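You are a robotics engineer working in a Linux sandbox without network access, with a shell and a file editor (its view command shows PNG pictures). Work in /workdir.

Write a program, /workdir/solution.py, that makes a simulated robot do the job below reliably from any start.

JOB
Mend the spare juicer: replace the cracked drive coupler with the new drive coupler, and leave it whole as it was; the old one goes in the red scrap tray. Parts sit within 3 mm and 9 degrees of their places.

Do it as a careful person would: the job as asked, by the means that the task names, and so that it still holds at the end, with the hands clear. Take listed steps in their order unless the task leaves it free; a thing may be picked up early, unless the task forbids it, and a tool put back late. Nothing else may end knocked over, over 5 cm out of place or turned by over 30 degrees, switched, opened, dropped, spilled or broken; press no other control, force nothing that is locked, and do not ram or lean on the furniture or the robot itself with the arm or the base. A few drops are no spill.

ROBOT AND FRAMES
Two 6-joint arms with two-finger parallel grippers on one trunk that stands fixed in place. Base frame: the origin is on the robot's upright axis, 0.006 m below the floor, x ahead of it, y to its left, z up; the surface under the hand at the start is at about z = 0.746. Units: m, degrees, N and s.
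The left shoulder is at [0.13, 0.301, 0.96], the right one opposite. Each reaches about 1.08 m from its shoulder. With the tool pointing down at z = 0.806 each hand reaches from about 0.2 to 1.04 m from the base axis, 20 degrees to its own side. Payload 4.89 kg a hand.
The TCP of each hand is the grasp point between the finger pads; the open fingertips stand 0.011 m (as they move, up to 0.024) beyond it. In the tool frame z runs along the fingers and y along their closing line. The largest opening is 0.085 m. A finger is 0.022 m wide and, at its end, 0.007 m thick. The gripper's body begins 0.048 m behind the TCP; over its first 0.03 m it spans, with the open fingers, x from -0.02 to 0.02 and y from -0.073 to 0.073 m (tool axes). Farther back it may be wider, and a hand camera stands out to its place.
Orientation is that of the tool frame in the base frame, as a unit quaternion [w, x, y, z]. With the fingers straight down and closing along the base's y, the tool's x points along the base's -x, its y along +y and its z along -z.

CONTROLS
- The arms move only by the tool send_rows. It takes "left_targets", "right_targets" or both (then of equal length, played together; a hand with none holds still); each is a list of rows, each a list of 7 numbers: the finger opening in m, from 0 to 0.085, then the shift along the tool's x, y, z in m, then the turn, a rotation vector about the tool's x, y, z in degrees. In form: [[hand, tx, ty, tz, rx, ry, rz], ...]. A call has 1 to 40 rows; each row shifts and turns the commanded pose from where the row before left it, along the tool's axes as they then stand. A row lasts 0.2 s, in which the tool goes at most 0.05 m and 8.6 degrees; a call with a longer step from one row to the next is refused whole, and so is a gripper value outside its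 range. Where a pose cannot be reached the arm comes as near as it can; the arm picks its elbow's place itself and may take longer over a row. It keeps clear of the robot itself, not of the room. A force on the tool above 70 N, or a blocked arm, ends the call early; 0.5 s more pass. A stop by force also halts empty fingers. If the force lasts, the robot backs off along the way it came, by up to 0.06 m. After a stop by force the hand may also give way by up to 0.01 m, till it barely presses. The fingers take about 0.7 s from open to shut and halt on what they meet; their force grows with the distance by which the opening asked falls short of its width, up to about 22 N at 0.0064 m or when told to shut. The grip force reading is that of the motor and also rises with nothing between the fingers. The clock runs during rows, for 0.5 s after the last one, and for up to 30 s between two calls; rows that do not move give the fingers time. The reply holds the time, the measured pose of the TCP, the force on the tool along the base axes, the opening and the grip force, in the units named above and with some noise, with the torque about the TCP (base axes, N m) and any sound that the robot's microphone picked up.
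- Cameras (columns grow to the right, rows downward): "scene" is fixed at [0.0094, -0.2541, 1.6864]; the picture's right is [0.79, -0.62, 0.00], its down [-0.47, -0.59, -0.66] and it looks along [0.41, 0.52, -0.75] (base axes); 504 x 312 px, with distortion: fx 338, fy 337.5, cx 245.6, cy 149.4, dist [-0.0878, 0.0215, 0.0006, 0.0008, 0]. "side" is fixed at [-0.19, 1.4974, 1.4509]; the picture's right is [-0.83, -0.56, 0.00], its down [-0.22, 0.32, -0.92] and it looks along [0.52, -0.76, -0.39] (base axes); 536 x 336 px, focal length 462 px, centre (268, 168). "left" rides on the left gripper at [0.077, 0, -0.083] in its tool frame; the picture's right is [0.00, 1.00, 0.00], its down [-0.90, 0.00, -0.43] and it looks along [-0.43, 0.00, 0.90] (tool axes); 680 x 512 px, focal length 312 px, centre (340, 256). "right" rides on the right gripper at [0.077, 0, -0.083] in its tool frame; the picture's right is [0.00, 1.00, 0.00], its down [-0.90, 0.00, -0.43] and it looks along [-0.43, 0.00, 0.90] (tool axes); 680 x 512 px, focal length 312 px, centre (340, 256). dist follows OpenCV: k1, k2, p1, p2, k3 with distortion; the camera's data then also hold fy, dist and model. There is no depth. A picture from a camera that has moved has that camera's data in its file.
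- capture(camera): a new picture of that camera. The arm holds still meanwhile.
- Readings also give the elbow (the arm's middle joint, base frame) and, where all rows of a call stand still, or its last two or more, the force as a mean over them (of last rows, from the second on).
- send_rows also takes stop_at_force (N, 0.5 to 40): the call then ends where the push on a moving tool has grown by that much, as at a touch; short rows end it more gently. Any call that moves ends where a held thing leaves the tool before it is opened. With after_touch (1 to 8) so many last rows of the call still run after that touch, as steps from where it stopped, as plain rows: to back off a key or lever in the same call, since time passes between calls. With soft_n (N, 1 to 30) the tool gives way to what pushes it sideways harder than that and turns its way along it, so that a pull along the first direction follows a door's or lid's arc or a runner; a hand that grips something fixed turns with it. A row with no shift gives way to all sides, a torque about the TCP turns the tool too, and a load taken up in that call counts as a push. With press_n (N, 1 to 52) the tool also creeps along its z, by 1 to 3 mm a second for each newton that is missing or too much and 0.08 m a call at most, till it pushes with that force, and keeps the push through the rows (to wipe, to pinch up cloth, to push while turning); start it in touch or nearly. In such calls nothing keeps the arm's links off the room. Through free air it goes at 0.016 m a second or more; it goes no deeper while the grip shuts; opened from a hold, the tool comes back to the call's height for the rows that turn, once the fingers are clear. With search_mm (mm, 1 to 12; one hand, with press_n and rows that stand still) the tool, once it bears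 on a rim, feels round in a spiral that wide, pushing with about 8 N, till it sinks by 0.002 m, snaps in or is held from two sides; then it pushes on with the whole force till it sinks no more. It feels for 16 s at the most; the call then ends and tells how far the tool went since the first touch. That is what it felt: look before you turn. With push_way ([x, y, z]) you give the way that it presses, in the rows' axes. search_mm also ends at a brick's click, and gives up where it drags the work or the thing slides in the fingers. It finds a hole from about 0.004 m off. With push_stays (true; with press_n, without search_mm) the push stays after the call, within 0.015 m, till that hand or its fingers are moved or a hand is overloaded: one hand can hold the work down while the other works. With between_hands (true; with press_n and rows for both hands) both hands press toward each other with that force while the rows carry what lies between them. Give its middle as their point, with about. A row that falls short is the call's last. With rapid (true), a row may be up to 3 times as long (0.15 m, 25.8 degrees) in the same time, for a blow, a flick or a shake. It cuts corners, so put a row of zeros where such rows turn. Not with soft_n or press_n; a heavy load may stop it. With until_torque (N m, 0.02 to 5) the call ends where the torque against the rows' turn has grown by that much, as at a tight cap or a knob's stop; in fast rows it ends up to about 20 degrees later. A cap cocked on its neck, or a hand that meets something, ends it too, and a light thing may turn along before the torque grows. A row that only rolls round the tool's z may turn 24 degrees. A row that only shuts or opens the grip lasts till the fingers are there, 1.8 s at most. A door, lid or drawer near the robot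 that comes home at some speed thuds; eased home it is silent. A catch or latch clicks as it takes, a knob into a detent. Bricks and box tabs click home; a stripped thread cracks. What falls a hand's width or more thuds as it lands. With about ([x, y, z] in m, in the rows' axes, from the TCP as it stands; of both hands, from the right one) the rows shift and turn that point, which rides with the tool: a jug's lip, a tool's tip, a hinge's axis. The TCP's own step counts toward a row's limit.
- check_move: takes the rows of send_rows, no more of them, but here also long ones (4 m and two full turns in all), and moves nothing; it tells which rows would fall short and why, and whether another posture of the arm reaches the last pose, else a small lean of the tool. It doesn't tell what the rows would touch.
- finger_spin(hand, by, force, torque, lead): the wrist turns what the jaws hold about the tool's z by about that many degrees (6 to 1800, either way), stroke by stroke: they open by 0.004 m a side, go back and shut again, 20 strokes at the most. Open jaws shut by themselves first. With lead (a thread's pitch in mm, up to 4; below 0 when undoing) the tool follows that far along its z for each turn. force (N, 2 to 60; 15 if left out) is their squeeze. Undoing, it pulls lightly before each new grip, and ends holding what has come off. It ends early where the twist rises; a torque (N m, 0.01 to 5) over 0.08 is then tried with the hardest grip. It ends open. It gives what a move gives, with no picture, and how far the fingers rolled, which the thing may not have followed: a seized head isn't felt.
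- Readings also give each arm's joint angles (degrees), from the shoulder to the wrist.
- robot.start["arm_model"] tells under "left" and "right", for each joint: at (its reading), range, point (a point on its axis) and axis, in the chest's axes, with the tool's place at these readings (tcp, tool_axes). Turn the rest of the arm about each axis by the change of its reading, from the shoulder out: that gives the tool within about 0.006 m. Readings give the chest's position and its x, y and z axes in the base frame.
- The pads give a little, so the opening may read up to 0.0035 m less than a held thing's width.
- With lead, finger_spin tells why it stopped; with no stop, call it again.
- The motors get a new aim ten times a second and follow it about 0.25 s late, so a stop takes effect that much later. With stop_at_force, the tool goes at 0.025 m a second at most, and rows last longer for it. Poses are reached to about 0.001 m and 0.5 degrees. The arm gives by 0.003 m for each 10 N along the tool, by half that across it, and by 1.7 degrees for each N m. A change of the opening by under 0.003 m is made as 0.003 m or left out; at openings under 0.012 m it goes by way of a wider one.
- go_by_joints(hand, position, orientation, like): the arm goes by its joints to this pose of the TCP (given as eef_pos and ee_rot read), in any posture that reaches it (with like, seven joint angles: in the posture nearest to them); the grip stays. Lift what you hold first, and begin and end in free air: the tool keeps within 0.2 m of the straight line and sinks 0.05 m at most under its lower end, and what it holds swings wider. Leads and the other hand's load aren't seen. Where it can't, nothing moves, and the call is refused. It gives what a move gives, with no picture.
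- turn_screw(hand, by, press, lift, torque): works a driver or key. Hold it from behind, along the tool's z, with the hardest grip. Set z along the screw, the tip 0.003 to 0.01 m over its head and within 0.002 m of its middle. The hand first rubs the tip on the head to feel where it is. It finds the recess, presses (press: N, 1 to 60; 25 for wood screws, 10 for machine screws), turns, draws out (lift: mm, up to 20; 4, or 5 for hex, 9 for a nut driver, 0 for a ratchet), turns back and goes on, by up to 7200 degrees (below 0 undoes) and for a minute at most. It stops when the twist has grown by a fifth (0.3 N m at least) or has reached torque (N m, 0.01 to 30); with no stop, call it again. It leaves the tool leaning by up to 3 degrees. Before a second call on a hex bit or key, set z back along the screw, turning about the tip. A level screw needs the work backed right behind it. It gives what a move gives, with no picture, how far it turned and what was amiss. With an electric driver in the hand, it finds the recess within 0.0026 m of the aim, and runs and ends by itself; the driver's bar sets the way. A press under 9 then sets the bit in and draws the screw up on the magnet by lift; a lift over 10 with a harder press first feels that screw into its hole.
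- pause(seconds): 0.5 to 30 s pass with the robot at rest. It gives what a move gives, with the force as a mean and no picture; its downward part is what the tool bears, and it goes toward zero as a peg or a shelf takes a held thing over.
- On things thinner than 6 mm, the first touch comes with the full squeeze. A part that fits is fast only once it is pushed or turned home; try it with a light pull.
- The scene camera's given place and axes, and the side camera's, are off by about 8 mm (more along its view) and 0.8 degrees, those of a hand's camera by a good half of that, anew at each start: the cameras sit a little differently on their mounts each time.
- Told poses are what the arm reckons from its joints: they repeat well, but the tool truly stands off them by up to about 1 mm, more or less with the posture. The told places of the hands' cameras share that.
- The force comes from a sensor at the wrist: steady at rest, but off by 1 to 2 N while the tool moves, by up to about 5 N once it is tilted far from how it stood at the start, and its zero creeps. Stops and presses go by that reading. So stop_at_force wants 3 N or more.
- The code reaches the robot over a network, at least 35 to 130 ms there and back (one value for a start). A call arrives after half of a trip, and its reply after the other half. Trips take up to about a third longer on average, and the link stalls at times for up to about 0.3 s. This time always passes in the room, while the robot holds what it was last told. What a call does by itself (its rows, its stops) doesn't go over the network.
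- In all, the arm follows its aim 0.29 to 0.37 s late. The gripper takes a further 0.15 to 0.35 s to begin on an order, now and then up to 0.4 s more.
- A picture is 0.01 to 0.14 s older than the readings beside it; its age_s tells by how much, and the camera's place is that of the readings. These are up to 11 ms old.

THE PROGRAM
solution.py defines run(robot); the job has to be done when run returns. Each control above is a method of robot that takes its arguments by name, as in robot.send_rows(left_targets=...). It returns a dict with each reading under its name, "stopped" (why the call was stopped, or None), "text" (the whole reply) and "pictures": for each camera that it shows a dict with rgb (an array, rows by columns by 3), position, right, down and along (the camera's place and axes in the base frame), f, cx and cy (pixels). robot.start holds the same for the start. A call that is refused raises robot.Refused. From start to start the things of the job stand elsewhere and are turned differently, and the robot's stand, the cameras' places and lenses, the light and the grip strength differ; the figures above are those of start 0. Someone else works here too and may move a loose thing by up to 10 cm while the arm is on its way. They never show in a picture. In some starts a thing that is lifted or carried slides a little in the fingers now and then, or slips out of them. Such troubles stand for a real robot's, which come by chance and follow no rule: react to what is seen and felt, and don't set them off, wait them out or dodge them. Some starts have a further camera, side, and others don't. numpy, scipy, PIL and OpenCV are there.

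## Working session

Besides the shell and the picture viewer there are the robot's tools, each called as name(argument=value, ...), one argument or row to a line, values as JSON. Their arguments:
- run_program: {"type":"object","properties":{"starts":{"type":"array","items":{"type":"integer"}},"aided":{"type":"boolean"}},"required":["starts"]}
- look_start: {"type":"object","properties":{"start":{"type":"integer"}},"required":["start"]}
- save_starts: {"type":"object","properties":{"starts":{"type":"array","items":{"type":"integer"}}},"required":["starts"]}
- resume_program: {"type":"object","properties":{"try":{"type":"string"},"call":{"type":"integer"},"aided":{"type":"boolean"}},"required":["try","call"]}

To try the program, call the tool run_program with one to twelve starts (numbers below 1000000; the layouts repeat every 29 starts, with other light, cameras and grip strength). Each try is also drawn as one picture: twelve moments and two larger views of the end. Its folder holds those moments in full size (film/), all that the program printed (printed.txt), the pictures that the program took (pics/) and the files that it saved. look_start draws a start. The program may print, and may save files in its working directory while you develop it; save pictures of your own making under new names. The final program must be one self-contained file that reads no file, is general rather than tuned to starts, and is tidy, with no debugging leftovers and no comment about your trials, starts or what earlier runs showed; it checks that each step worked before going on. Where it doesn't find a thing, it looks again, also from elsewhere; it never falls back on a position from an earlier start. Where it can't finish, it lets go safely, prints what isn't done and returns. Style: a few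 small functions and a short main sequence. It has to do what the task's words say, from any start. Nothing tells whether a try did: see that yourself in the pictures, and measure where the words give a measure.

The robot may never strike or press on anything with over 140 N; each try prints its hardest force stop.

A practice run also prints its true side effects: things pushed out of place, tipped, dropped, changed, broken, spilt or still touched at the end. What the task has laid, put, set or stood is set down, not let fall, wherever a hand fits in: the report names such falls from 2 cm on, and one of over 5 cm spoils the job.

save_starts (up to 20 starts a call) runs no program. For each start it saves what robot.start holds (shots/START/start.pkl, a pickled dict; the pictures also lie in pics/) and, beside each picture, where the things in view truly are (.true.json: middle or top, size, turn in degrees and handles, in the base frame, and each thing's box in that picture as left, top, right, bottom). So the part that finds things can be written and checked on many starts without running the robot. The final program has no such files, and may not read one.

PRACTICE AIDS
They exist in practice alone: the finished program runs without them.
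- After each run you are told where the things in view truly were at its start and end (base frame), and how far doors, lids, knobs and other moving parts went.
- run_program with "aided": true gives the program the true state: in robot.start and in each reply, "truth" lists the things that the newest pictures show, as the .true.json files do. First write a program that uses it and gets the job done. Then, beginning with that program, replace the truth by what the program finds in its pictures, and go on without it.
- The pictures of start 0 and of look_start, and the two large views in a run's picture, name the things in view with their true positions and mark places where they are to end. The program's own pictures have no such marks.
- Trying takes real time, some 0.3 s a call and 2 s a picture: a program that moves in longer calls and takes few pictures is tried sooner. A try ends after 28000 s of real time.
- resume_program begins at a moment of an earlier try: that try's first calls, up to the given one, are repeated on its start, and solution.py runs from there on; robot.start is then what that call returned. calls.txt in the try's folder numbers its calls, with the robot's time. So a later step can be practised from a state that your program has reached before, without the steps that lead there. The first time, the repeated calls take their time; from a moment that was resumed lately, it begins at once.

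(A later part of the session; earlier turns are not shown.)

run_program(
  starts=[0,21,10,16],
  aided=true,
)

```text
start 0: the program ran to its end; ended at 540 s after 216 calls; force stops 6, the hardest at 90 N; side effects: none; picture: runs/012_start0/film.png
truly, at the start (base frame, m): spare juicer middle [0.472, 0.342, 0.804], turned -49.0 degrees; new drive coupler middle [0.322, 0.452, 0.778], turned 20.0 degrees; juicer bowl middle [0.461, 0.332, 0.867], turned -49.0 degrees; pulp strainer middle [0.472, 0.342, 0.895], turned -49.0 degrees; reamer cone middle [0.472, 0.342, 0.911], turned -49.0 degrees; juicer cover middle [0.472, 0.342, 0.933], turned -49.0 degrees; scrap tray top [0.404, -0.042, 0.751], turned -79.0 degrees; red scrap tray middle [0.404, -0.042, 0.762], turned -79.0 degrees; spare juicer leaflet middle [0.684, 0.702, 0.89], turned -90.0 degrees
truly, at the end (base frame, m): spare juicer middle [0.472, 0.342, 0.804], turned -49.0 degrees; new drive coupler middle [0.472, 0.342, 0.872], turned 43.0 degrees; juicer bowl middle [0.461, 0.333, 0.867], turned -48.0 degrees; pulp strainer middle [0.472, 0.343, 0.895], turned -49.0 degrees; reamer cone middle [0.472, 0.342, 0.911], turned -47.0 degrees; juicer cover middle [0.58, 0.149, 0.782], turned -49.0 degrees; scrap tray top [0.404, -0.042, 0.751], turned -79.0 degrees; spare juicer leaflet middle [0.705, 0.704, 0.89], turned -88.0 degrees
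cone: stopped in row 26 (left hand): the force on the tool passed its limit at 80 N (the readings are from after the stop); the commanded pose is now the measured one; trying again
cone: stopped in row 11 (left hand): the force on the tool passed its limit at 76 N (the readings are from after the stop); the commanded pose is now the measured one; trying again
cone: stopped in row 10 (left hand): the force on the tool passed its limit at 90 N (the readings are from after the stop); the commanded pose is now the measured one; trying again
cone: stopped in row 10 (left hand): the force on the tool passed its limit at 75 N (the readings are from after the stop); the commanded pose is now the measured one; trying again
cone: stopped in row 10 (left hand): the force on the tool passed its limit at 79 N (the readings are from after the stop); the commanded pose is now the measured one; trying again
cone: stopped in row 9 (left hand): the force on the tool passed its limit at 72 N (the readings are from after the stop); the commanded pose is now the measured one; trying again
Not done: the cone could not be put in its place

start 21: the program ran to its end; ended at 599 s after 252 calls; force stops 0; side effects: none; picture: runs/012_start21/film.png
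truly, at the start (base frame, m): spare juicer middle [0.615, 0.228, 0.796], turned -80.0 degrees; new drive coupler middle [0.453, 0.16, 0.77], turned 73.0 degrees; juicer bowl middle [0.6, 0.225, 0.863], turned -80.0 degrees; pulp strainer middle [0.615, 0.228, 0.892], turned -80.0 degrees; reamer cone middle [0.615, 0.228, 0.909], turned -80.0 degrees; juicer cover middle [0.615, 0.228, 0.932], turned -80.0 degrees; scrap tray top [0.379, -0.234, 0.741], turned -99.0 degrees; red scrap tray middle [0.379, -0.234, 0.752], turned -99.0 degrees
truly, at the end (base frame, m): spare juicer middle [0.613, 0.23, 0.796], turned -80.0 degrees; new drive coupler middle [0.729, 0.119, 0.77], turned 102.0 degrees; juicer bowl middle [0.595, -0.212, 0.765], turned -79.0 degrees; pulp strainer middle [0.672, 0.45, 0.754], turned -79.0 degrees; reamer cone middle [0.46, 0.331, 0.765], turned -80.0 degrees; juicer cover middle [0.609, 0.0, 0.774], turned -80.0 degrees; cracked drive coupler middle [0.379, -0.237, 0.774], turned -78.0 degrees; scrap tray top [0.379, -0.235, 0.741], turned -99.0 degrees; spare juicer leaflet middle [0.909, 0.398, 0.873], turned -91.0 degrees
new coupler: the left arm fell short; trying again
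Not done: the new coupler could not be put in its place

start 10: the program ran to its end; ended at 22 s after 10 calls; force stops 0; side effects: none; picture: runs/012_start10/film.png
truly, at the start (base frame, m): spare juicer middle [0.874, 0.195, 0.802], turned -64.0 degrees; new drive coupler middle [0.715, 0.318, 0.775], turned 49.0 degrees; juicer bowl middle [0.86, 0.188, 0.87], turned -64.0 degrees; pulp strainer middle [0.874, 0.195, 0.9], turned -64.0 degrees; reamer cone middle [0.874, 0.195, 0.917], turned -64.0 degrees; juicer cover middle [0.874, 0.195, 0.94], turned -64.0 degrees; scrap tray top [0.808, -0.201, 0.745], turned -80.0 degrees; red scrap tray middle [0.808, -0.201, 0.757], turned -80.0 degrees
truly, at the end (base frame, m): spare juicer middle [0.874, 0.195, 0.802], turned -64.0 degrees; new drive coupler middle [0.715, 0.318, 0.775], turned 49.0 degrees; juicer bowl middle [0.86, 0.188, 0.87], turned -64.0 degrees; pulp strainer middle [0.874, 0.195, 0.9], turned -64.0 degrees; reamer cone middle [0.874, 0.195, 0.917], turned -64.0 degrees; juicer cover middle [0.874, 0.195, 0.94], turned -64.0 degrees; scrap tray top [0.808, -0.201, 0.745], turned -80.0 degrees
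Not done: the juicer was not found

start 16: the program ran to its end; ended at 661 s after 281 calls; force stops 0; side effects: none; picture: runs/012_start16/film.png
truly, at the start (base frame, m): spare juicer middle [0.724, 0.07, 0.796], turned -146.0 degrees; new drive coupler middle [1.057, 0.328, 0.769], turned -5.0 degrees; juicer bowl middle [0.715, 0.083, 0.864], turned -146.0 degrees; pulp strainer middle [0.724, 0.07, 0.894], turned -146.0 degrees; reamer cone middle [0.724, 0.07, 0.91], turned -146.0 degrees; juicer cover middle [0.724, 0.07, 0.933], turned -146.0 degrees; scrap tray top [0.471, -0.071, 0.739], turned -134.0 degrees; red scrap tray middle [0.471, -0.071, 0.751], turned -134.0 degrees; juice glass middle [0.695, -0.43, 0.784], turned -134.0 degrees
truly, at the end (base frame, m): spare juicer middle [0.724, 0.07, 0.796], turned -146.0 degrees; new drive coupler middle [0.725, 0.069, 0.87], turned 35.0 degrees; juicer bowl middle [0.715, 0.082, 0.864], turned -146.0 degrees; pulp strainer middle [0.724, 0.068, 0.894], turned -146.0 degrees; reamer cone middle [0.728, 0.068, 0.912], turned -145.0 degrees; juicer cover middle [0.791, 0.27, 0.773], turned -146.0 degrees; cracked drive coupler middle [0.473, -0.077, 0.773], turned -148.0 degrees; scrap tray top [0.471, -0.071, 0.739], turned -134.0 degrees; spare juicer leaflet middle [1.128, 0.167, 0.863], turned -130.0 degrees
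cone: the left arm fell short; trying again
Not done: the cone could not be put in its place
```

```bash
cd /workdir && ls && wc -l src/* && cat src/a_geo.py src/b_shape.py src/c_parts.py
```

```text
aided.py
build.py
cal.pkl
dims.json
dims.py
ed.py
fitdims.py
lib0.py
mont.py
pics
rep.py
runs
shots
solution.py
src
start0
summ.py
t1.py
t10.py
t11.py
t2.py
t3.py
t4.py
t5.py
t6.py
t7.py
t8.py
t9.py
tr.py
vis.py
   68 src/a_geo.py
   53 src/b_shape.py
   18 src/c_parts.py
  207 src/d_view.py
   76 src/e_table.py
   88 src/f_arm.py
  384 src/g_job.py
   47 src/z_debug.py
  941 total
"""Mend the spare juicer: take it apart, swap the drive coupler and build it up again."""
from collections import namedtuple
from itertools import chain, product

import cv2
import numpy as np
from numpy.linalg import inv, norm
from scipy import ndimage
from scipy.optimize import least_squares
from scipy.spatial.transform import Rotation


class Failed(Exception):
    """The job cannot go on."""


class Missed(Exception):
    """A step did not work and may be tried again."""


# ---------------------------------------------------------------- poses (4 x 4; metres, degrees)

def shift(x=0.0, y=0.0, z=0.0):
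    pose = np.eye(4)
    pose[:3, 3] = x, y, z
    return pose


def turn(x=0.0, y=0.0, z=0.0):
    pose = np.eye(4)
    pose[:3, :3] = cv2.Rodrigues(np.radians([x, y, z]))[0]
    return pose


def apply(pose, points):
    return points @ pose[:3, :3].T + pose[:3, 3]


def unit(vectors):
    return vectors / (norm(vectors, axis=-1, keepdims=True) + 1e-12)


def wrap(angle, period=360):
    return (angle + period / 2) % period - period / 2


def heading(vector):
    return np.degrees(np.arctan2(vector[1], vector[0]))


def tilt(pose):
    return np.degrees(np.arccos(np.clip(pose[2, 2], -1, 1)))


def split(pose):
    """A pose as x, y, z, its lean about the base's x and y, and its yaw."""
    lean = tilt(pose) * unit(np.array([-pose[1, 2], pose[0, 2]]))
    return np.r_[pose[:3, 3], lean, heading((turn(*-lean) @ pose)[:, 0])]


def join(values):
    return shift(*values[:3]) @ turn(*values[3:5]) @ turn(z=values[5])


def yaw(pose):
    return split(pose)[5]


# ---------------------------------------------------------------- what the parts look like

class Shape:
    """A turned profile (radius, height) plus blocks (x, x, y, y, z, z), given in mm; x points to the spout."""

    def __init__(self, profile, blocks=()):
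        self.profile = np.array(profile) / 1000
        self.blocks = np.reshape(blocks, (-1, 3, 2)) / 1000
        self.hull = np.vstack([self.profile, self.profile[1] * (1, 0), self.blocks[:, ::2, 1]])
        self.radius, self.height = self.hull.max(0)
        section = cv2.fillPoly(np.zeros((256, 256), np.uint8), [np.int32(self.profile * 2000 + (0, 8))], 1)
        self.section = cv2.erode(section, np.ones((3, 3))) > 0
        self.straight = list(self.block_edges())

    def circles(self, eye):
        """Sharp bends of the profile show all round, soft ones only on the outline."""
        sides = unit(np.diff(self.profile, axis=0))
        for (r, z), below, above in zip(self.profile[1:], sides, sides[1:]):
            a = np.linspace(0, 2 * np.pi, int(20 + 1000 * r), endpoint=False)
            sight = np.c_[z - eye[2] + 0 * a, eye[0] * np.cos(a) + eye[1] * np.sin(a) - r]
            shows = (below @ above < 0.7) | ((sight @ below) * (sight @ above) < 0)
            yield np.c_[r * np.cos(a), r * np.sin(a), z + 0 * a, -np.sin(a), np.cos(a), 0 * a][shows]

    def block_edges(self):
        for block in self.blocks:
            for a, b in product(np.array(list(product(*block))), repeat=2):
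                if np.count_nonzero(b - a) == 1 and (b - a).sum() > 0.005:
                    points = np.linspace(a, b, int(norm(b - a) / 0.0025) + 2)[1:-1]
                    yield np.c_[points, 0 * points + unit(b - a)]

    def outlines(self, eye):
        for a, b in zip(self.profile, self.profile[1:]):
            if b[1] - a[1] > 0.004:
                r, z = np.linspace(a, b, int(norm(b - a) / 0.0025) + 2)[1:-1].T
                slope = (b[0] - a[0]) / (b[1] - a[1])
                cos = (r + slope * (eye[2] - z)) / norm(eye[:2])
                for side in (-1, 1):
                    angle = np.arctan2(eye[1], eye[0]) + side * np.arccos(np.clip(cos, -1, 1))
                    c, s = np.cos(angle), np.sin(angle)
                    yield np.c_[r * c, r * s, z, slope * c, slope * s, 1 + 0 * z][abs(cos) < 0.9]

    def edges(self, eye):
        """Points and directions of the edges that may show from the eye."""
        return np.hsplit(np.concatenate([*self.straight, *self.circles(eye), *self.outlines(eye)]), 2)

    def holds(self, points):
        x, y, z = np.moveaxis(points, -1, 0)
        inside = self.section[tuple(np.clip([z * 2000 + 8, np.hypot(x, y) * 2000], 0, 255).astype(int))]
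        for block in self.blocks:
            inside |= ((points > block[:, 0] + 0.0002) & (points < block[:, 1] - 0.0002)).all(-1)
        return inside


@SHAPES@

# seat: height of its foot on the juicer; guide: the part that centres it; pinch: radius and height
# at which the pads take it; width: what they take; gap: their opening on the way there.
Part = namedtuple('Part', 'seat guide colour pinch width gap')
PARTS = {
    'old': Part(0.0936, 'base', 'warm', (0, 0.037), 0.015, 0.036),
    'new': Part(0.0936, 'base', 'blue', (0, 0.037), 0.015, 0.036),
    'bowl': Part(0.0936, 'base', 'warm', (0.0638, 0.037), 0.005, 0.03),
    'strainer': Part(0.1321, 'bowl', 'light', (0.0584, 0.031), 0.004, 0.028),
    'cone': Part(0.1376, 'new', 'light', (0, 0.016), 0.05, 0.075),
    'cover': Part(0.1505, 'strainer', 'light', (0, 0.064), 0.024, 0.05),
}
LOOSE = ['bowl', 'strainer', 'cone', 'cover']
COUPLERS = ['old', 'new']
LABELS = {'base': 'juicer', 'old': 'cracked coupler', 'new': 'new coupler', **{name: name for name in LOOSE}}
```

```bash
cd /workdir && cat src/d_view.py src/e_table.py
```

```text
# ---------------------------------------------------------------- seeing

CELL = 0.005
GRID = np.dstack(np.mgrid[0.1:1.25:CELL, -0.6:1.1:CELL])
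NO_OFFSET = np.zeros((1, 3))


def fingertip(opening):
    """How far the fingertips stand beyond the TCP."""
    return np.interp(opening, [0, 0.03, 0.05, 0.07, 0.085], [0.024, 0.0235, 0.0205, 0.016, 0.011])


def offsets(span, step, heights=(0,)):
    steps = np.arange(-span, span + step / 2, step)
    return np.array(list(product(steps, steps, heights)))


def sample(image, pixels):
    return cv2.remap(image, np.float32(pixels), None, cv2.INTER_LINEAR)


def depth_in(cells):
    """How far each cell lies inside a region of the grid."""
    return ndimage.distance_transform_edt(cells) * CELL


class View:
    """A picture of the left hand's camera."""

    def __init__(self, picture, hand, opening):
        self.told = shift(*picture['position'])
        self.told[:3, :3] = np.transpose([picture['right'], picture['down'], picture['along']])
        self.focal, self.centre = picture['f'], np.array([picture['cx'], picture['cy']]) - 0.5
        self.hand, self.opening = hand, opening
        rgb = np.float32(picture['rgb'])
        self.tone = cv2.GaussianBlur(np.sqrt(rgb + 20), (0, 0), 0.8)
        self.log = np.log(cv2.GaussianBlur(rgb, (0, 0), 1.2) + 12)
        self.log -= np.percentile(self.log[:len(rgb) // 2].mean(2), 30)
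        slope = (cv2.Sobel(self.tone, -1, 1, 0) + 1j * cv2.Sobel(self.tone, -1, 0, 1)) / 8
        doubled = (slope ** 2).sum(2)
        doubled /= abs(doubled) + 0.15
        self.grain = {blur: cv2.GaussianBlur(np.dstack([doubled.real, doubled.imag]), (0, 0), blur) for blur in (0.5, 2)}

    def in_fingers(self, points):
        x, y, z = np.moveaxis(apply(inv(self.hand), points), -1, 0)
        back, out = z + fingertip(self.opening), abs(y) - self.opening / 2
        return ((back > -0.002) & (abs(x) < 0.013 + 0.15 * back) & (out < 0.011 + 0.7 * back)
                & (out > -0.001 - np.maximum(back - 0.045, 0)))

    def nearest_edges(self, pixels, normals, reach):
        """Offset along each normal to the likeliest edge of the picture, and its weight."""
        steps = np.arange(-reach - 1.5, reach + 1.6, 0.5)
        line = sample(self.tone, pixels[:, None] + steps[:, None] * normals[:, None])
        slope = norm(line[:, 2:] - line[:, :-2], axis=2)
        before, peak, after = slope[:, :-2], slope[:, 1:-1], slope[:, 2:]
        offset = steps[2:-2] + 0.25 * (after - before) / (abs(2 * peak - before - after) + 1e-6)
        weight = (peak > before) * (peak >= after) * peak ** 2 / (peak ** 2 + 0.3)
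        best = np.arange(len(pixels)), (weight * np.exp(-(steps[2:-2] / reach) ** 2)).argmax(1)
        return offset[best], weight[best]


class Scene:
    """Where the parts are thought to be, how big they are and how the camera sits on its mount."""

    def __init__(self):
        self.poses, self.scale, self.mount = {}, 1.04, np.eye(4)

    def middle(self, name):
        return apply(self.poses[name], np.array([0, 0, SHAPES[name].height * self.scale / 2]))

    def span(self, name, pose):
        """Lowest and highest z of a part in this pose."""
        r, z = SHAPES[name].hull.T * self.scale
        z, r = pose[2, 3] + z * pose[2, 2], r * norm(pose[:2, 2])
        return min(z - r), max(z + r)

    def rest(self, name, pose, floor):
        return shift(z=floor - self.span(name, pose)[0]) @ pose

    def place(self, names, pose):
        """Give the first part this pose; the others go with it."""
        motion = pose @ inv(self.poses.setdefault(names[0], pose))
        self.poses.update({name: motion @ self.poses[name] for name in names})

    def project(self, view, points):
        local = apply(inv(view.told @ self.mount), points)
        return view.centre + view.focal * local[..., :2] / np.maximum(local[..., 2:], 0.001)

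    def in_view(self, view, points):
        """Which points lie in the picture and not behind a finger."""
        eye = (view.told @ self.mount)[:3, 3]
        seen = (abs(self.project(view, points) - view.centre) < view.centre - 6).all(-1)
        rays = points[seen][:, None] - eye
        ways = np.minimum(np.arange(0.06, 0.16, 0.007)[:, None] / norm(rays, axis=2, keepdims=True), 1)
        seen[seen] = ~view.in_fingers(eye + rays * ways).any(1)
        return seen

    def visible(self, view, points, owner):
        """Which points of a part are hidden by nothing; the cover is clear."""
        eye = (view.told @ self.mount)[:3, 3]
        seen = self.in_view(view, points)
        for name, pose in self.poses.items():
            if (name == owner or name != 'cover') and norm((pose - self.poses[owner])[:2, 3]) < 0.15:
                start, end = (apply(inv(pose), p) / self.scale for p in (points[seen, None], eye))
                seen[seen] = ~SHAPES[name].holds(start + unit(end - start) * np.arange(0.0015, 0.13, 0.002)[:, None]).any(1)
        return seen

    def edges(self, view, names):
        """The visible edges of these parts, each as two close points in the base frame."""
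        found = []
        for name in names:
            pose = self.poses[name]
            points, along = SHAPES[name].edges((inv(pose) @ view.told @ self.mount)[:3, 3] / self.scale)
            pairs = apply(pose, np.stack([points, points + 0.001 * along]) * self.scale)
            found.append(pairs[:, self.visible(view, pairs[0], name)])
        return np.concatenate(found, 1)

    def trace(self, view, edges):
        """Pixels and normals of edges in the picture."""
        pixels, ahead = self.project(view, edges)
        return pixels, unit(ahead - pixels)[..., ::-1] * (1, -1)

    def match(self, views, names, shifts=NO_OFFSET, blur=0.5):
        """How well the parts' edges agree with those of the pictures (up to 1), for each shift."""
        total, count = np.zeros(len(shifts)), 20
        for view in views:
            edges = self.edges(view, names)
            if edges.size:
                pixels, normals = self.trace(view, edges[:, None] + shifts[:, None])
                grain = sample(view.grain[blur], pixels)
                u, v = np.moveaxis(normals, -1, 0)
                total += (grain[..., 0] * (u * u - v * v) + grain[..., 1] * 2 * u * v).sum(1)
                count += edges.shape[1]
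        return total / count

    def rank(self, views, names, guesses, shifts):
        """Each guessed pose at its best shift, the likeliest first."""
        found = []
        for guess in guesses:
            self.place(names, guess)
            scores = self.match(views, names, shifts, blur=2)
            found.append((scores.max(), shift(*shifts[scores.argmax()]) @ guess))
        return [pose for _, pose in sorted(found, key=lambda pair: -pair[0])]

    def snap(self, views, names, shifts, angles=(0,)):
        """Move the parts to the best of these shifts and turns."""
        guesses = [self.poses[names[0]] @ turn(z=angle) for angle in angles]
        self.place(names, self.rank(views, names, guesses, shifts)[0])

    def fit(self, views, names, freedom, reaches=(5, 3, 2, 2)):
        """Move the parts as one until their edges lie on those of the pictures; tell how well they do.

        freedom holds the expected errors of x, y, z and of the turns about the part's axes; then,
        for a calibration, those of the scale and of the camera's mount.
        """
        freedom = np.r_[freedom, np.zeros(13 - len(freedom))]
        poses, scale, mount = dict(self.poses), self.scale, self.mount
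        pivot = poses[names[0]] @ shift(z=SHAPES[names[0]].height / 2)
        freedom[5] *= len(SHAPES[names[0]].blocks) > 0

        def adopt(guess):
            change = np.zeros(13)
            change[freedom > 0] = guess * freedom[freedom > 0]
            grow = np.diag([1 + change[6]] * 3 + [1])
            motion = shift(*change[:3]) @ pivot @ turn(*change[3:6]) @ grow @ inv(pivot)
            self.poses.update({name: motion @ poses[name] @ inv(grow) for name in names})
            self.scale, self.mount = scale * grow[0, 0], mount @ shift(*change[7:10]) @ turn(*change[10:])
            return motion

        def errors(guess):
            motion = adopt(guess)
            misses = [weight * np.arcsinh(2 * ((self.project(view, apply(motion, points)) - seen) * normals).sum(1))
                      for view, points, seen, normals, weight in pairs]
            return np.concatenate([*misses, 2 * guess])

        guess = np.zeros(np.count_nonzero(freedom))
        for reach in reaches:
            back, pairs = inv(adopt(guess)), []
            for view in views:
                edges = self.edges(view, names)
                if edges.size:
                    pixels, normals = self.trace(view, edges)
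                    offset, weight = view.nearest_edges(pixels, normals, reach)
                    pairs.append((view, apply(back, edges[0]), pixels + offset[:, None] * normals, normals, weight))
            guess = least_squares(errors, guess, max_nfev=8).x
        adopt(guess)
        return self.match(views, names)[0]

    def calibrate(self, near, far):
        """From pictures of the whole juicer: its pose and size, and the camera's place on its mount."""
        rough, rows, values = self.poses['strainer'], [np.diag([0, 0, 0, 0.1, 0.1, 0.1, 0.02])], [np.zeros(7)]
        for view in near:
            self.poses = {'strainer': rough}
            self.snap([view], ['strainer'], offsets(0.036, 0.003, np.arange(-0.036, 0.037, 0.004)))
            self.fit([view], ['strainer'], [0.01] * 3)
            seen = self.poses['strainer'][:3, 3]
            rows.append(np.c_[np.eye(3), -view.told[:3, :3], view.told[:3, 3] - seen])
            values.append(seen)
        answer = np.linalg.lstsq(np.vstack(rows), np.concatenate(values), rcond=None)[0]
        self.mount, self.scale = shift(*answer[3:6]), self.scale * (1 + answer[6])
        self.poses = {'base': shift(*answer[:3]) @ shift(z=-PARTS['strainer'].seat * self.scale)}
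        self.poses.update({name: self.poses['base'] @ shift(z=PARTS[name].seat * self.scale) for name in ['old'] + LOOSE})
        self.snap(near, ['bowl'], NO_OFFSET, range(0, 360, 3))
        self.poses = {name: shift(*pose[:3, 3]) @ turn(z=yaw(self.poses['bowl'])) for name, pose in self.poses.items()}
        return self.fit(near + far, list(self.poses), [0.01] * 3 + [0, 0, 5, 0.03] + [0.01] * 3 + [0.6] * 3, (6, 4, 3, 2, 2))


class Table(Scene):
    """The scene with the table top: what is bare, what stands tall on it and where the tray is."""

    def __init__(self):
        super().__init__()
        self.level, self.white, self.tray = 0.746, np.zeros(3), None
        self.top, self.bare, self.tall = (np.full(GRID.shape[:2], value) for value in (True, False, False))

    def flat(self, view, image, height=0.0):
        """An image laid out on the grid at this height over the table; nan where the view doesn't reach."""
        points = np.dstack([GRID, np.full(GRID.shape[:2], self.level + height)])
        cells = sample(image, self.project(view, points))
        cells[~self.in_view(view, points)] = np.nan
        return cells

    def coloured(self, logs, colour):
        r, g, b = np.moveaxis(logs - self.white, -1, 0)
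        return {'light': b + g > 1.3, 'blue': b - r > 0.3, 'warm': (r - b > 0.3) & (g - b > 0.1),
                'red': (r - g > 0.15) & (g - b < r - g)}[colour]

    def chart(self, views):
        """Tell the bare table by its being smooth and of the colour that surrounds the juicer."""
        self.level = self.poses['base'][2, 3]
        ring = abs(norm(GRID - self.poses['base'][:2, 3], axis=2) - 0.13) < 0.03
        logs = np.array([self.flat(view, view.log) for view in views])
        hues = logs - logs.mean(3, keepdims=True)
        self.white = np.nanmedian(hues[:, ring], axis=(0, 1))
        plain = np.zeros_like(ring)
        for view, hue in zip(views, hues):
            slope = np.hypot(cv2.Sobel(view.log, -1, 1, 0), cv2.Sobel(view.log, -1, 0, 1)).max(2) / 8
            like = (norm(hue - self.white, axis=2) < 0.13) & (self.flat(view, cv2.dilate(slope, None)) < 0.06)
            like = ndimage.binary_opening(like, iterations=2)
            plain |= ndimage.binary_propagation(depth_in(like) > 0.06, mask=like)
        labels = ndimage.label(plain)[0]
        self.bare = labels == np.bincount(labels[ring & plain], minlength=1).argmax()
        hull = cv2.convexHull(cv2.findNonZero(np.uint8(self.bare)))
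        self.top = cv2.fillConvexPoly(np.uint8(self.bare), hull, 1) > 0
        light = self.coloured(logs, 'light').any(0) & ~self.bare & (depth_in(~self.top) < 0.15)
        solid = depth_in(~light) < 0.03
        self.tall = (depth_in(depth_in(solid & ~self.bare) < 0.05) < 0.06) & ~self.bare
        self.tall &= norm(GRID - self.poses['base'][:2, 3], axis=2) > 0.17

    def find_tray(self, view):
        """The tray is a red rectangle on the table."""
        red = self.coloured(self.flat(view, view.log, 0.02), 'red') & self.top
        red = ndimage.binary_opening(ndimage.binary_fill_holes(red), iterations=2)
        for outline in cv2.findContours(np.uint8(red), cv2.RETR_EXTERNAL, cv2.CHAIN_APPROX_NONE)[0]:
            middle, sides, _ = cv2.minAreaRect(outline)
            middle = GRID[0, 0] + np.flip(middle) * CELL
            if (0.075 < min(sides) * CELL and max(sides) * CELL < 0.2 and norm(middle - self.middle('bowl')[:2]) > 0.11
                    and cv2.contourArea(outline) > 0.8 * np.prod(sides)):
                self.tray = middle
                return True
        return False

    def obstacles(self, but=None):
        """Upright cylinders (x, y, radius, top) round all that stands on the table."""
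        found = [(0, 0, 9, self.level)] + [(*cell, 0.01, self.level + 0.31) for cell in GRID[::4, ::4][self.tall[::4, ::4]]]
        if self.tray is not None:
            found.append((*self.tray, 0.095, self.level + 0.035))
        for name, pose in self.poses.items():
            if name != but:
                found.append((*self.middle(name)[:2], SHAPES[name].radius * self.scale, self.span(name, pose)[1]))
        return np.array(found)

    def likely(self, views, names, postures, colour, height):
        """Poses in which the parts may be, the likeliest first, wherever the table shows their colour."""
        cells = np.array([self.flat(view, view.log, height) for view in views])
        votes = self.coloured(cells, colour).sum(0) > np.isfinite(cells[..., 0]).sum(0) / 2
        votes = ndimage.binary_erosion(votes) & self.top & (depth_in(self.tall) < 0.05)
        for name in set(self.poses) - set(names):
            votes &= norm(GRID - self.middle(name)[:2], axis=2) > SHAPES[name].radius
        tiles = np.unique(np.round(GRID[votes] / 0.06), axis=0) * 0.06
        return self.rank(views, names, [shift(*tile) @ posture for tile in tiles for posture in postures], offsets(0.036, 0.004))
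```

```bash
cd /workdir && cat src/f_arm.py src/z_debug.py build.py ed.py rep.py
```

```text
# ---------------------------------------------------------------- moving

OPEN = 0.085
FLIP = np.diag([1.0, -1, -1, 1])


class Arm:
    """One arm. In its hand's frame z points from the TCP to the wrist, and x to the camera."""

    def __init__(self, robot, side):
        self.robot, self.side, self.reply, self.grip = robot, side, robot.start, OPEN
        self.shoulder = np.add(robot.start['chest position'], robot.start['arm_model'][side]['point'][0])

    def read(self, name):
        return np.array(self.reply[f'{self.side}_{name}'])

    def hand(self):
        pose = shift(*self.read('eef_pos'))
        pose[:3, :3] = Rotation.from_quat(np.roll(self.read('ee_rot'), -1)).as_matrix()
        return pose @ FLIP

    def facing(self, point):
        """The upright hand at this point, its camera toward the shoulder."""
        return shift(*point) @ turn(z=heading(self.shoulder[:2] - point[:2]))

    def limbs(self, hand):
        """Balls (x, y, z, radius) round the arm with its hand there, and by how much that overtaxes it."""
        outward, wrist = np.sign(self.shoulder[1]), hand[:3, 3] + 0.242 * hand[:3, 2]
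        out = norm((wrist - self.shoulder)[:2])
        aside = np.degrees(np.arcsin(min(1, 0.134 / out)))
        left = turn(z=heading(wrist - self.shoulder) + outward * aside)[:3, 1]
        back = unit(np.cross(hand[:3, 2], left))
        reach = wrist + 0.1 * back + outward * 0.134 * left - self.shoulder
        forearm = unit(np.sqrt(max(0, 0.667 - reach @ reach)) * np.cross(unit(reach), left) - reach)
        balls = [(*wrist, 0.06), (*(wrist + 0.1 * back), 0.06)]
        balls += [(*(self.shoulder + reach + way * forearm), 0.06) for way in (0, 0.08, 0.16)]
        half, tip = self.grip / 2, fingertip(self.grip)
        for x, y, z, r in [(0, half + 0.003, 0.012 - tip, 0.012), (0, half + 0.014, 0.022, 0.018), (0, 0.048, 0.062, 0.026),
                           (0, 0, 0.115, 0.045), (0, 0, 0.175, 0.045), (0.08, 0, 0.093, 0.025)]:
            balls += [(*apply(hand, np.array([x, side, z])), r) for side in {y, -y}]
        excess = [norm(reach) - 0.805, 0.145 - norm(reach), 0.24 - out, -0.95 - back @ hand[:3, 0]]
        return np.array(balls), np.maximum(excess, 0).sum()

    def between(self, start, goal, step):
        """Poses from start to goal, in a swing round the shoulder that keeps the wrist within its range."""
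        ends = []
        for pose in (start, goal):
            bearing = heading(pose[:3, 3] - self.shoulder) + 180
            ends.append(np.r_[split(turn(z=-bearing) @ shift(*-self.shoulder) @ pose), bearing])
        change = ends[1] - ends[0]
        length = np.hypot(norm(change[:3]), min(ends[0][0], ends[1][0]) * np.radians(change[6]))
        count = int(max(length / step, (norm(change[3:5]) + abs(change[5] + change[6]) + 0.5 * abs(change[6])) / 7.5)) + 1
        return [shift(*self.shoulder) @ turn(z=way[6]) @ join(way) for way in np.linspace(*ends, count + 1)[1:]]

    def send(self, steps, **options):
        """Play rows; tell why they were stopped, if they were."""
        rows = [[float(value) for value in (self.grip, *step)] for step in steps]
        for first in range(0, len(rows), 40):
            self.reply = self.robot.send_rows(**{f'{self.side}_targets': rows[first:first + 40]}, **options)
            if self.reply['stopped']:
                break
        return self.reply['stopped']

    def follow(self, goals, step, **options):
        path = [self.hand()]
        for goal in goals:
            path += self.between(path[-1], goal, step)
        moves = [inv(a @ FLIP) @ b @ FLIP for a, b in zip(path, path[1:] + [path[-1]])] + [np.eye(4)]
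        return self.send([[*m[:3, 3], *Rotation.from_matrix(m[:3, :3]).as_rotvec(degrees=True)] for m in moves], **options)

    def move(self, *goals, step=0.04):
        """Go through free air and make sure of arriving."""
        for path, tolerance in ((goals, 0.002), (goals[-1:], 0.008)):
            if self.follow(path, step):
                raise Missed(self.reply['stopped'])
            if norm((self.hand() - goals[-1])[:3, 3]) < tolerance:
                return
        raise Missed(f'the {self.side} arm fell short')

    def feel(self, goal, force=4):
        """Go slowly toward goal, up to the first touch."""
        return self.follow([goal], 0.004, stop_at_force=force)

    def fingers(self, opening):
        self.grip = opening
        self.send(np.zeros((1, 6)))




# ---- debug harness (practice builds only)
import pickle, time, traceback
np.set_printoptions(precision=1, suppress=True, linewidth=220)
_OUT = open('out.txt', 'w'); _LOG = []; _TT = {}; _M = []
_N = dict(cover='juicer cover', cone='reamer cone', strainer='pulp strainer', bowl='juicer bowl', old='cracked drive coupler', new='new drive coupler', base='spare juicer')
def _say(*a): print('%3.0f c%d' % (max(_M[0].left.reply['time'], _M[0].right.reply['time']), _M[1]), *a, file=_OUT, flush=True)
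def _v(p): return split(p) * [1e3, 1e3, 1e3, 1, 1, 1]
def _err(k):
    tb = _M[0].table
    if _N[k] not in _TT or k not in tb.poses: return ''
    t = _TT[_N[k]]; h = dict(cover=.0712, cone=.0543, strainer=.0333, bowl=.0543, old=.0635, new=.0635, base=.1142)[k]
    c = apply(tb.poses[k], np.array([.0145 if k == 'bowl' else 0, 0, h / 2]) * tb.scale)
    return 'ERR %s %s yaw %.1f tilt %.1f/%d' % (k, 1e3 * (c - t['centre']), wrap(yaw(tb.poses[k]) - t['yaw'] + 90, 360 if k in ('bowl', 'base') else 90), tilt(tb.poses[k]), t['tilt'])
def _wrap(cls, name, after=None, before=None):
    f = getattr(cls, name)
    def g(self, *a, **k):
        if before: before(self, a, k)
        r = f(self, *a, **k)
        if after: after(self, a, k, r)
        return r
    setattr(cls, name, g)
for _n in ('locate', 'pick', 'park', 'scrap', 'seat', 'search', 'recover', 'steady', 'press_home'):
    _wrap(Mender, _n, before=lambda s, a, k, n=_n: _say('>', n, a[:1] or s.held))
_wrap(Mender, '__init__', lambda s, a, k, r: _M.extend([s, 0]))
_wrap(Scene, 'fit', lambda s, a, k, r: _say('   fit p%d' % (len(_LOG) - 1), '+'.join(a[1]), '%.2f' % r, _v(s.poses[a[1][0]]), _err(a[1][0])))
_wrap(Scene, 'calibrate', lambda s, a, k, r: _say('calib %.3f' % s.scale, _v(s.mount)))
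_wrap(Mender, 'check_hold', lambda s, a, k, r: _say('   hold', _v(s.in_hand)))
_wrap(Table, 'find_tray', lambda s, a, k, r: _say('   tray', r, s.tray if s.tray is None else s.tray * 1e3, _TT.get('red scrap tray', {}).get('centre')))
_wrap(Arm, 'feel', lambda s, a, k, r: _say('   felt', s.side, 1e3 * (s.hand() - a[0])[:3, 3]))
_wrap(Arm, 'send', lambda s, a, k, r: _say('     ', s.side[0], len(a[0]), _v(s.hand()), 'F', s.read('force'), 'o %.1f' % (1e3 * s.read('opening')), s.read('grip_force'), (r or '')[:80],
      [l for l in s.reply['text'].split('\n') if not l.startswith(('left', 'right', 'time', 'chest', 'stopped'))] or ''))
class _Spy:
    def __init__(s, robot): s.r, s.start, s.Refused = robot, robot.start, robot.Refused
    def send_rows(s, **k): _M[1] += 1; return s.r.send_rows(**k)
    def capture(s, **k):
        _M[1] += 1; r = s.r.capture(**k); _TT.update({t['name']: t for t in r.get('truth') or []}); m = _M[0]
        p = dict(r['pictures']['left']); p.pop('rgb')
        _LOG.append(dict(pic=p, hand=m.left.hand(), opening=m.left.read('opening'), truth=dict(_TT), poses=dict(m.table.poses), scale=m.table.scale, mount=m.table.mount, held=m.held, in_hand=m.in_hand, stack=list(m.stack)))
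        return r
_run = run
def run(robot):
    try: _run(_Spy(robot))
    except Exception: print(traceback.format_exc()[-600:])
    finally:
        _say('cpu', time.process_time()); pickle.dump((_LOG, vars(_M[0].table)), open('log.pkl', 'wb'))
import glob,sys,dims,textwrap
def fmt(rows): return '['+', '.join('('+',\0'.join('%g'%round(float(v),1) for v in r)+')' for r in rows)+']'
def shape(v,head,ind,tail):
    out=textwrap.fill(head+'Shape('+fmt(v[0])+(',' if v[1] else ')'+tail),118,subsequent_indent=' '*(len(head)+7))
    if v[1]: out+='\n'+textwrap.fill(' '*(len(head)+6)+fmt(v[1])+')'+tail,118,subsequent_indent=' '*(len(head)+7))
    return out.replace('\0',' ')
def source(debug):
    sp=dims.specs(dims.D)
    sh=shape(sp['old'],'COUPLER = ',0,'')+"\nSHAPES = {\n    'old': COUPLER,\n    'new': COUPLER,\n"+'\n'.join(shape(v,"    '%s': "%k,4,',') for k,v in sp.items() if k not in('old','new'))+'\n}'
    return ''.join(open(f).read() for f in sorted(glob.glob('/workdir/src/*.py')) if debug or 'z_' not in f).replace('@SHAPES@',sh)
if __name__=='__main__':
    s=source('clean' not in sys.argv)+''.join(open(f).read() for f in sys.argv[1:] if f.endswith('.py')); compile(s,'solution.py','exec'); open('/workdir/solution.py','w').write(s); print(s.count('\n'),'lines')
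import glob
def sub(a,b,n=1):
    hits=[f for f in glob.glob('/workdir/src/*.py') if a in open(f).read()]
    assert len(hits)==1,(a,hits); s=open(hits[0]).read(); assert s.count(a)==n,(a,s.count(a)); open(hits[0],'w').write(s.replace(a,b))
def block(a,z,b):
    hits=[f for f in glob.glob('/workdir/src/*.py') if a in open(f).read()]
    assert len(hits)==1,(a,hits); s=open(hits[0]).read(); i=s.index(a); j=s.index(z,i+len(a)) if z else len(s); open(hits[0],'w').write(s[:i]+b+s[j:])
import sys,re,glob
for d in sorted(glob.glob(f'runs/{sys.argv[1]}_*'),key=lambda d:int(d.split('start')[1].split('_')[0])):
    L=open(d+'/out.txt').read().split('\n'); o=[]; seat=None; pick=None
    for l in L:
        m=re.search(r'> (\w+) \(?\'?(\w+)',l)
        if m:
            seat=m[1] in('seat','press_home')
            if m[1]=='seat': o.append('|'+m[2][:3])
            if m[1] in('recover','search') and int(l.split()[1][1:])>20: o.append('<%s %s %s>'%(m[1],m[2],l.split()[1]))
        if seat and 'felt' in l: o.append(l.split()[-1].strip('[]'))
        if "['" in l: o.append(l.split()[1]+l[l.index("['"):])
    last={}
    for l in L:
        m=re.search(r'fit p\d+ (\w+) (\S+) .*ERR \w+ \[(.*)\] yaw (\S+) tilt (\S+)',l)
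        if m: last[m[1]]='%s:%s/%.1f'%(m[1][:3],m[2][1:],max(abs(float(v)) for v in m[3].split()))
    print(d[14:],' '.join(o),'#',' '.join(last.values()) if len(sys.argv)>2 else '',L[-2].split('cpu')[-1][:5])
```

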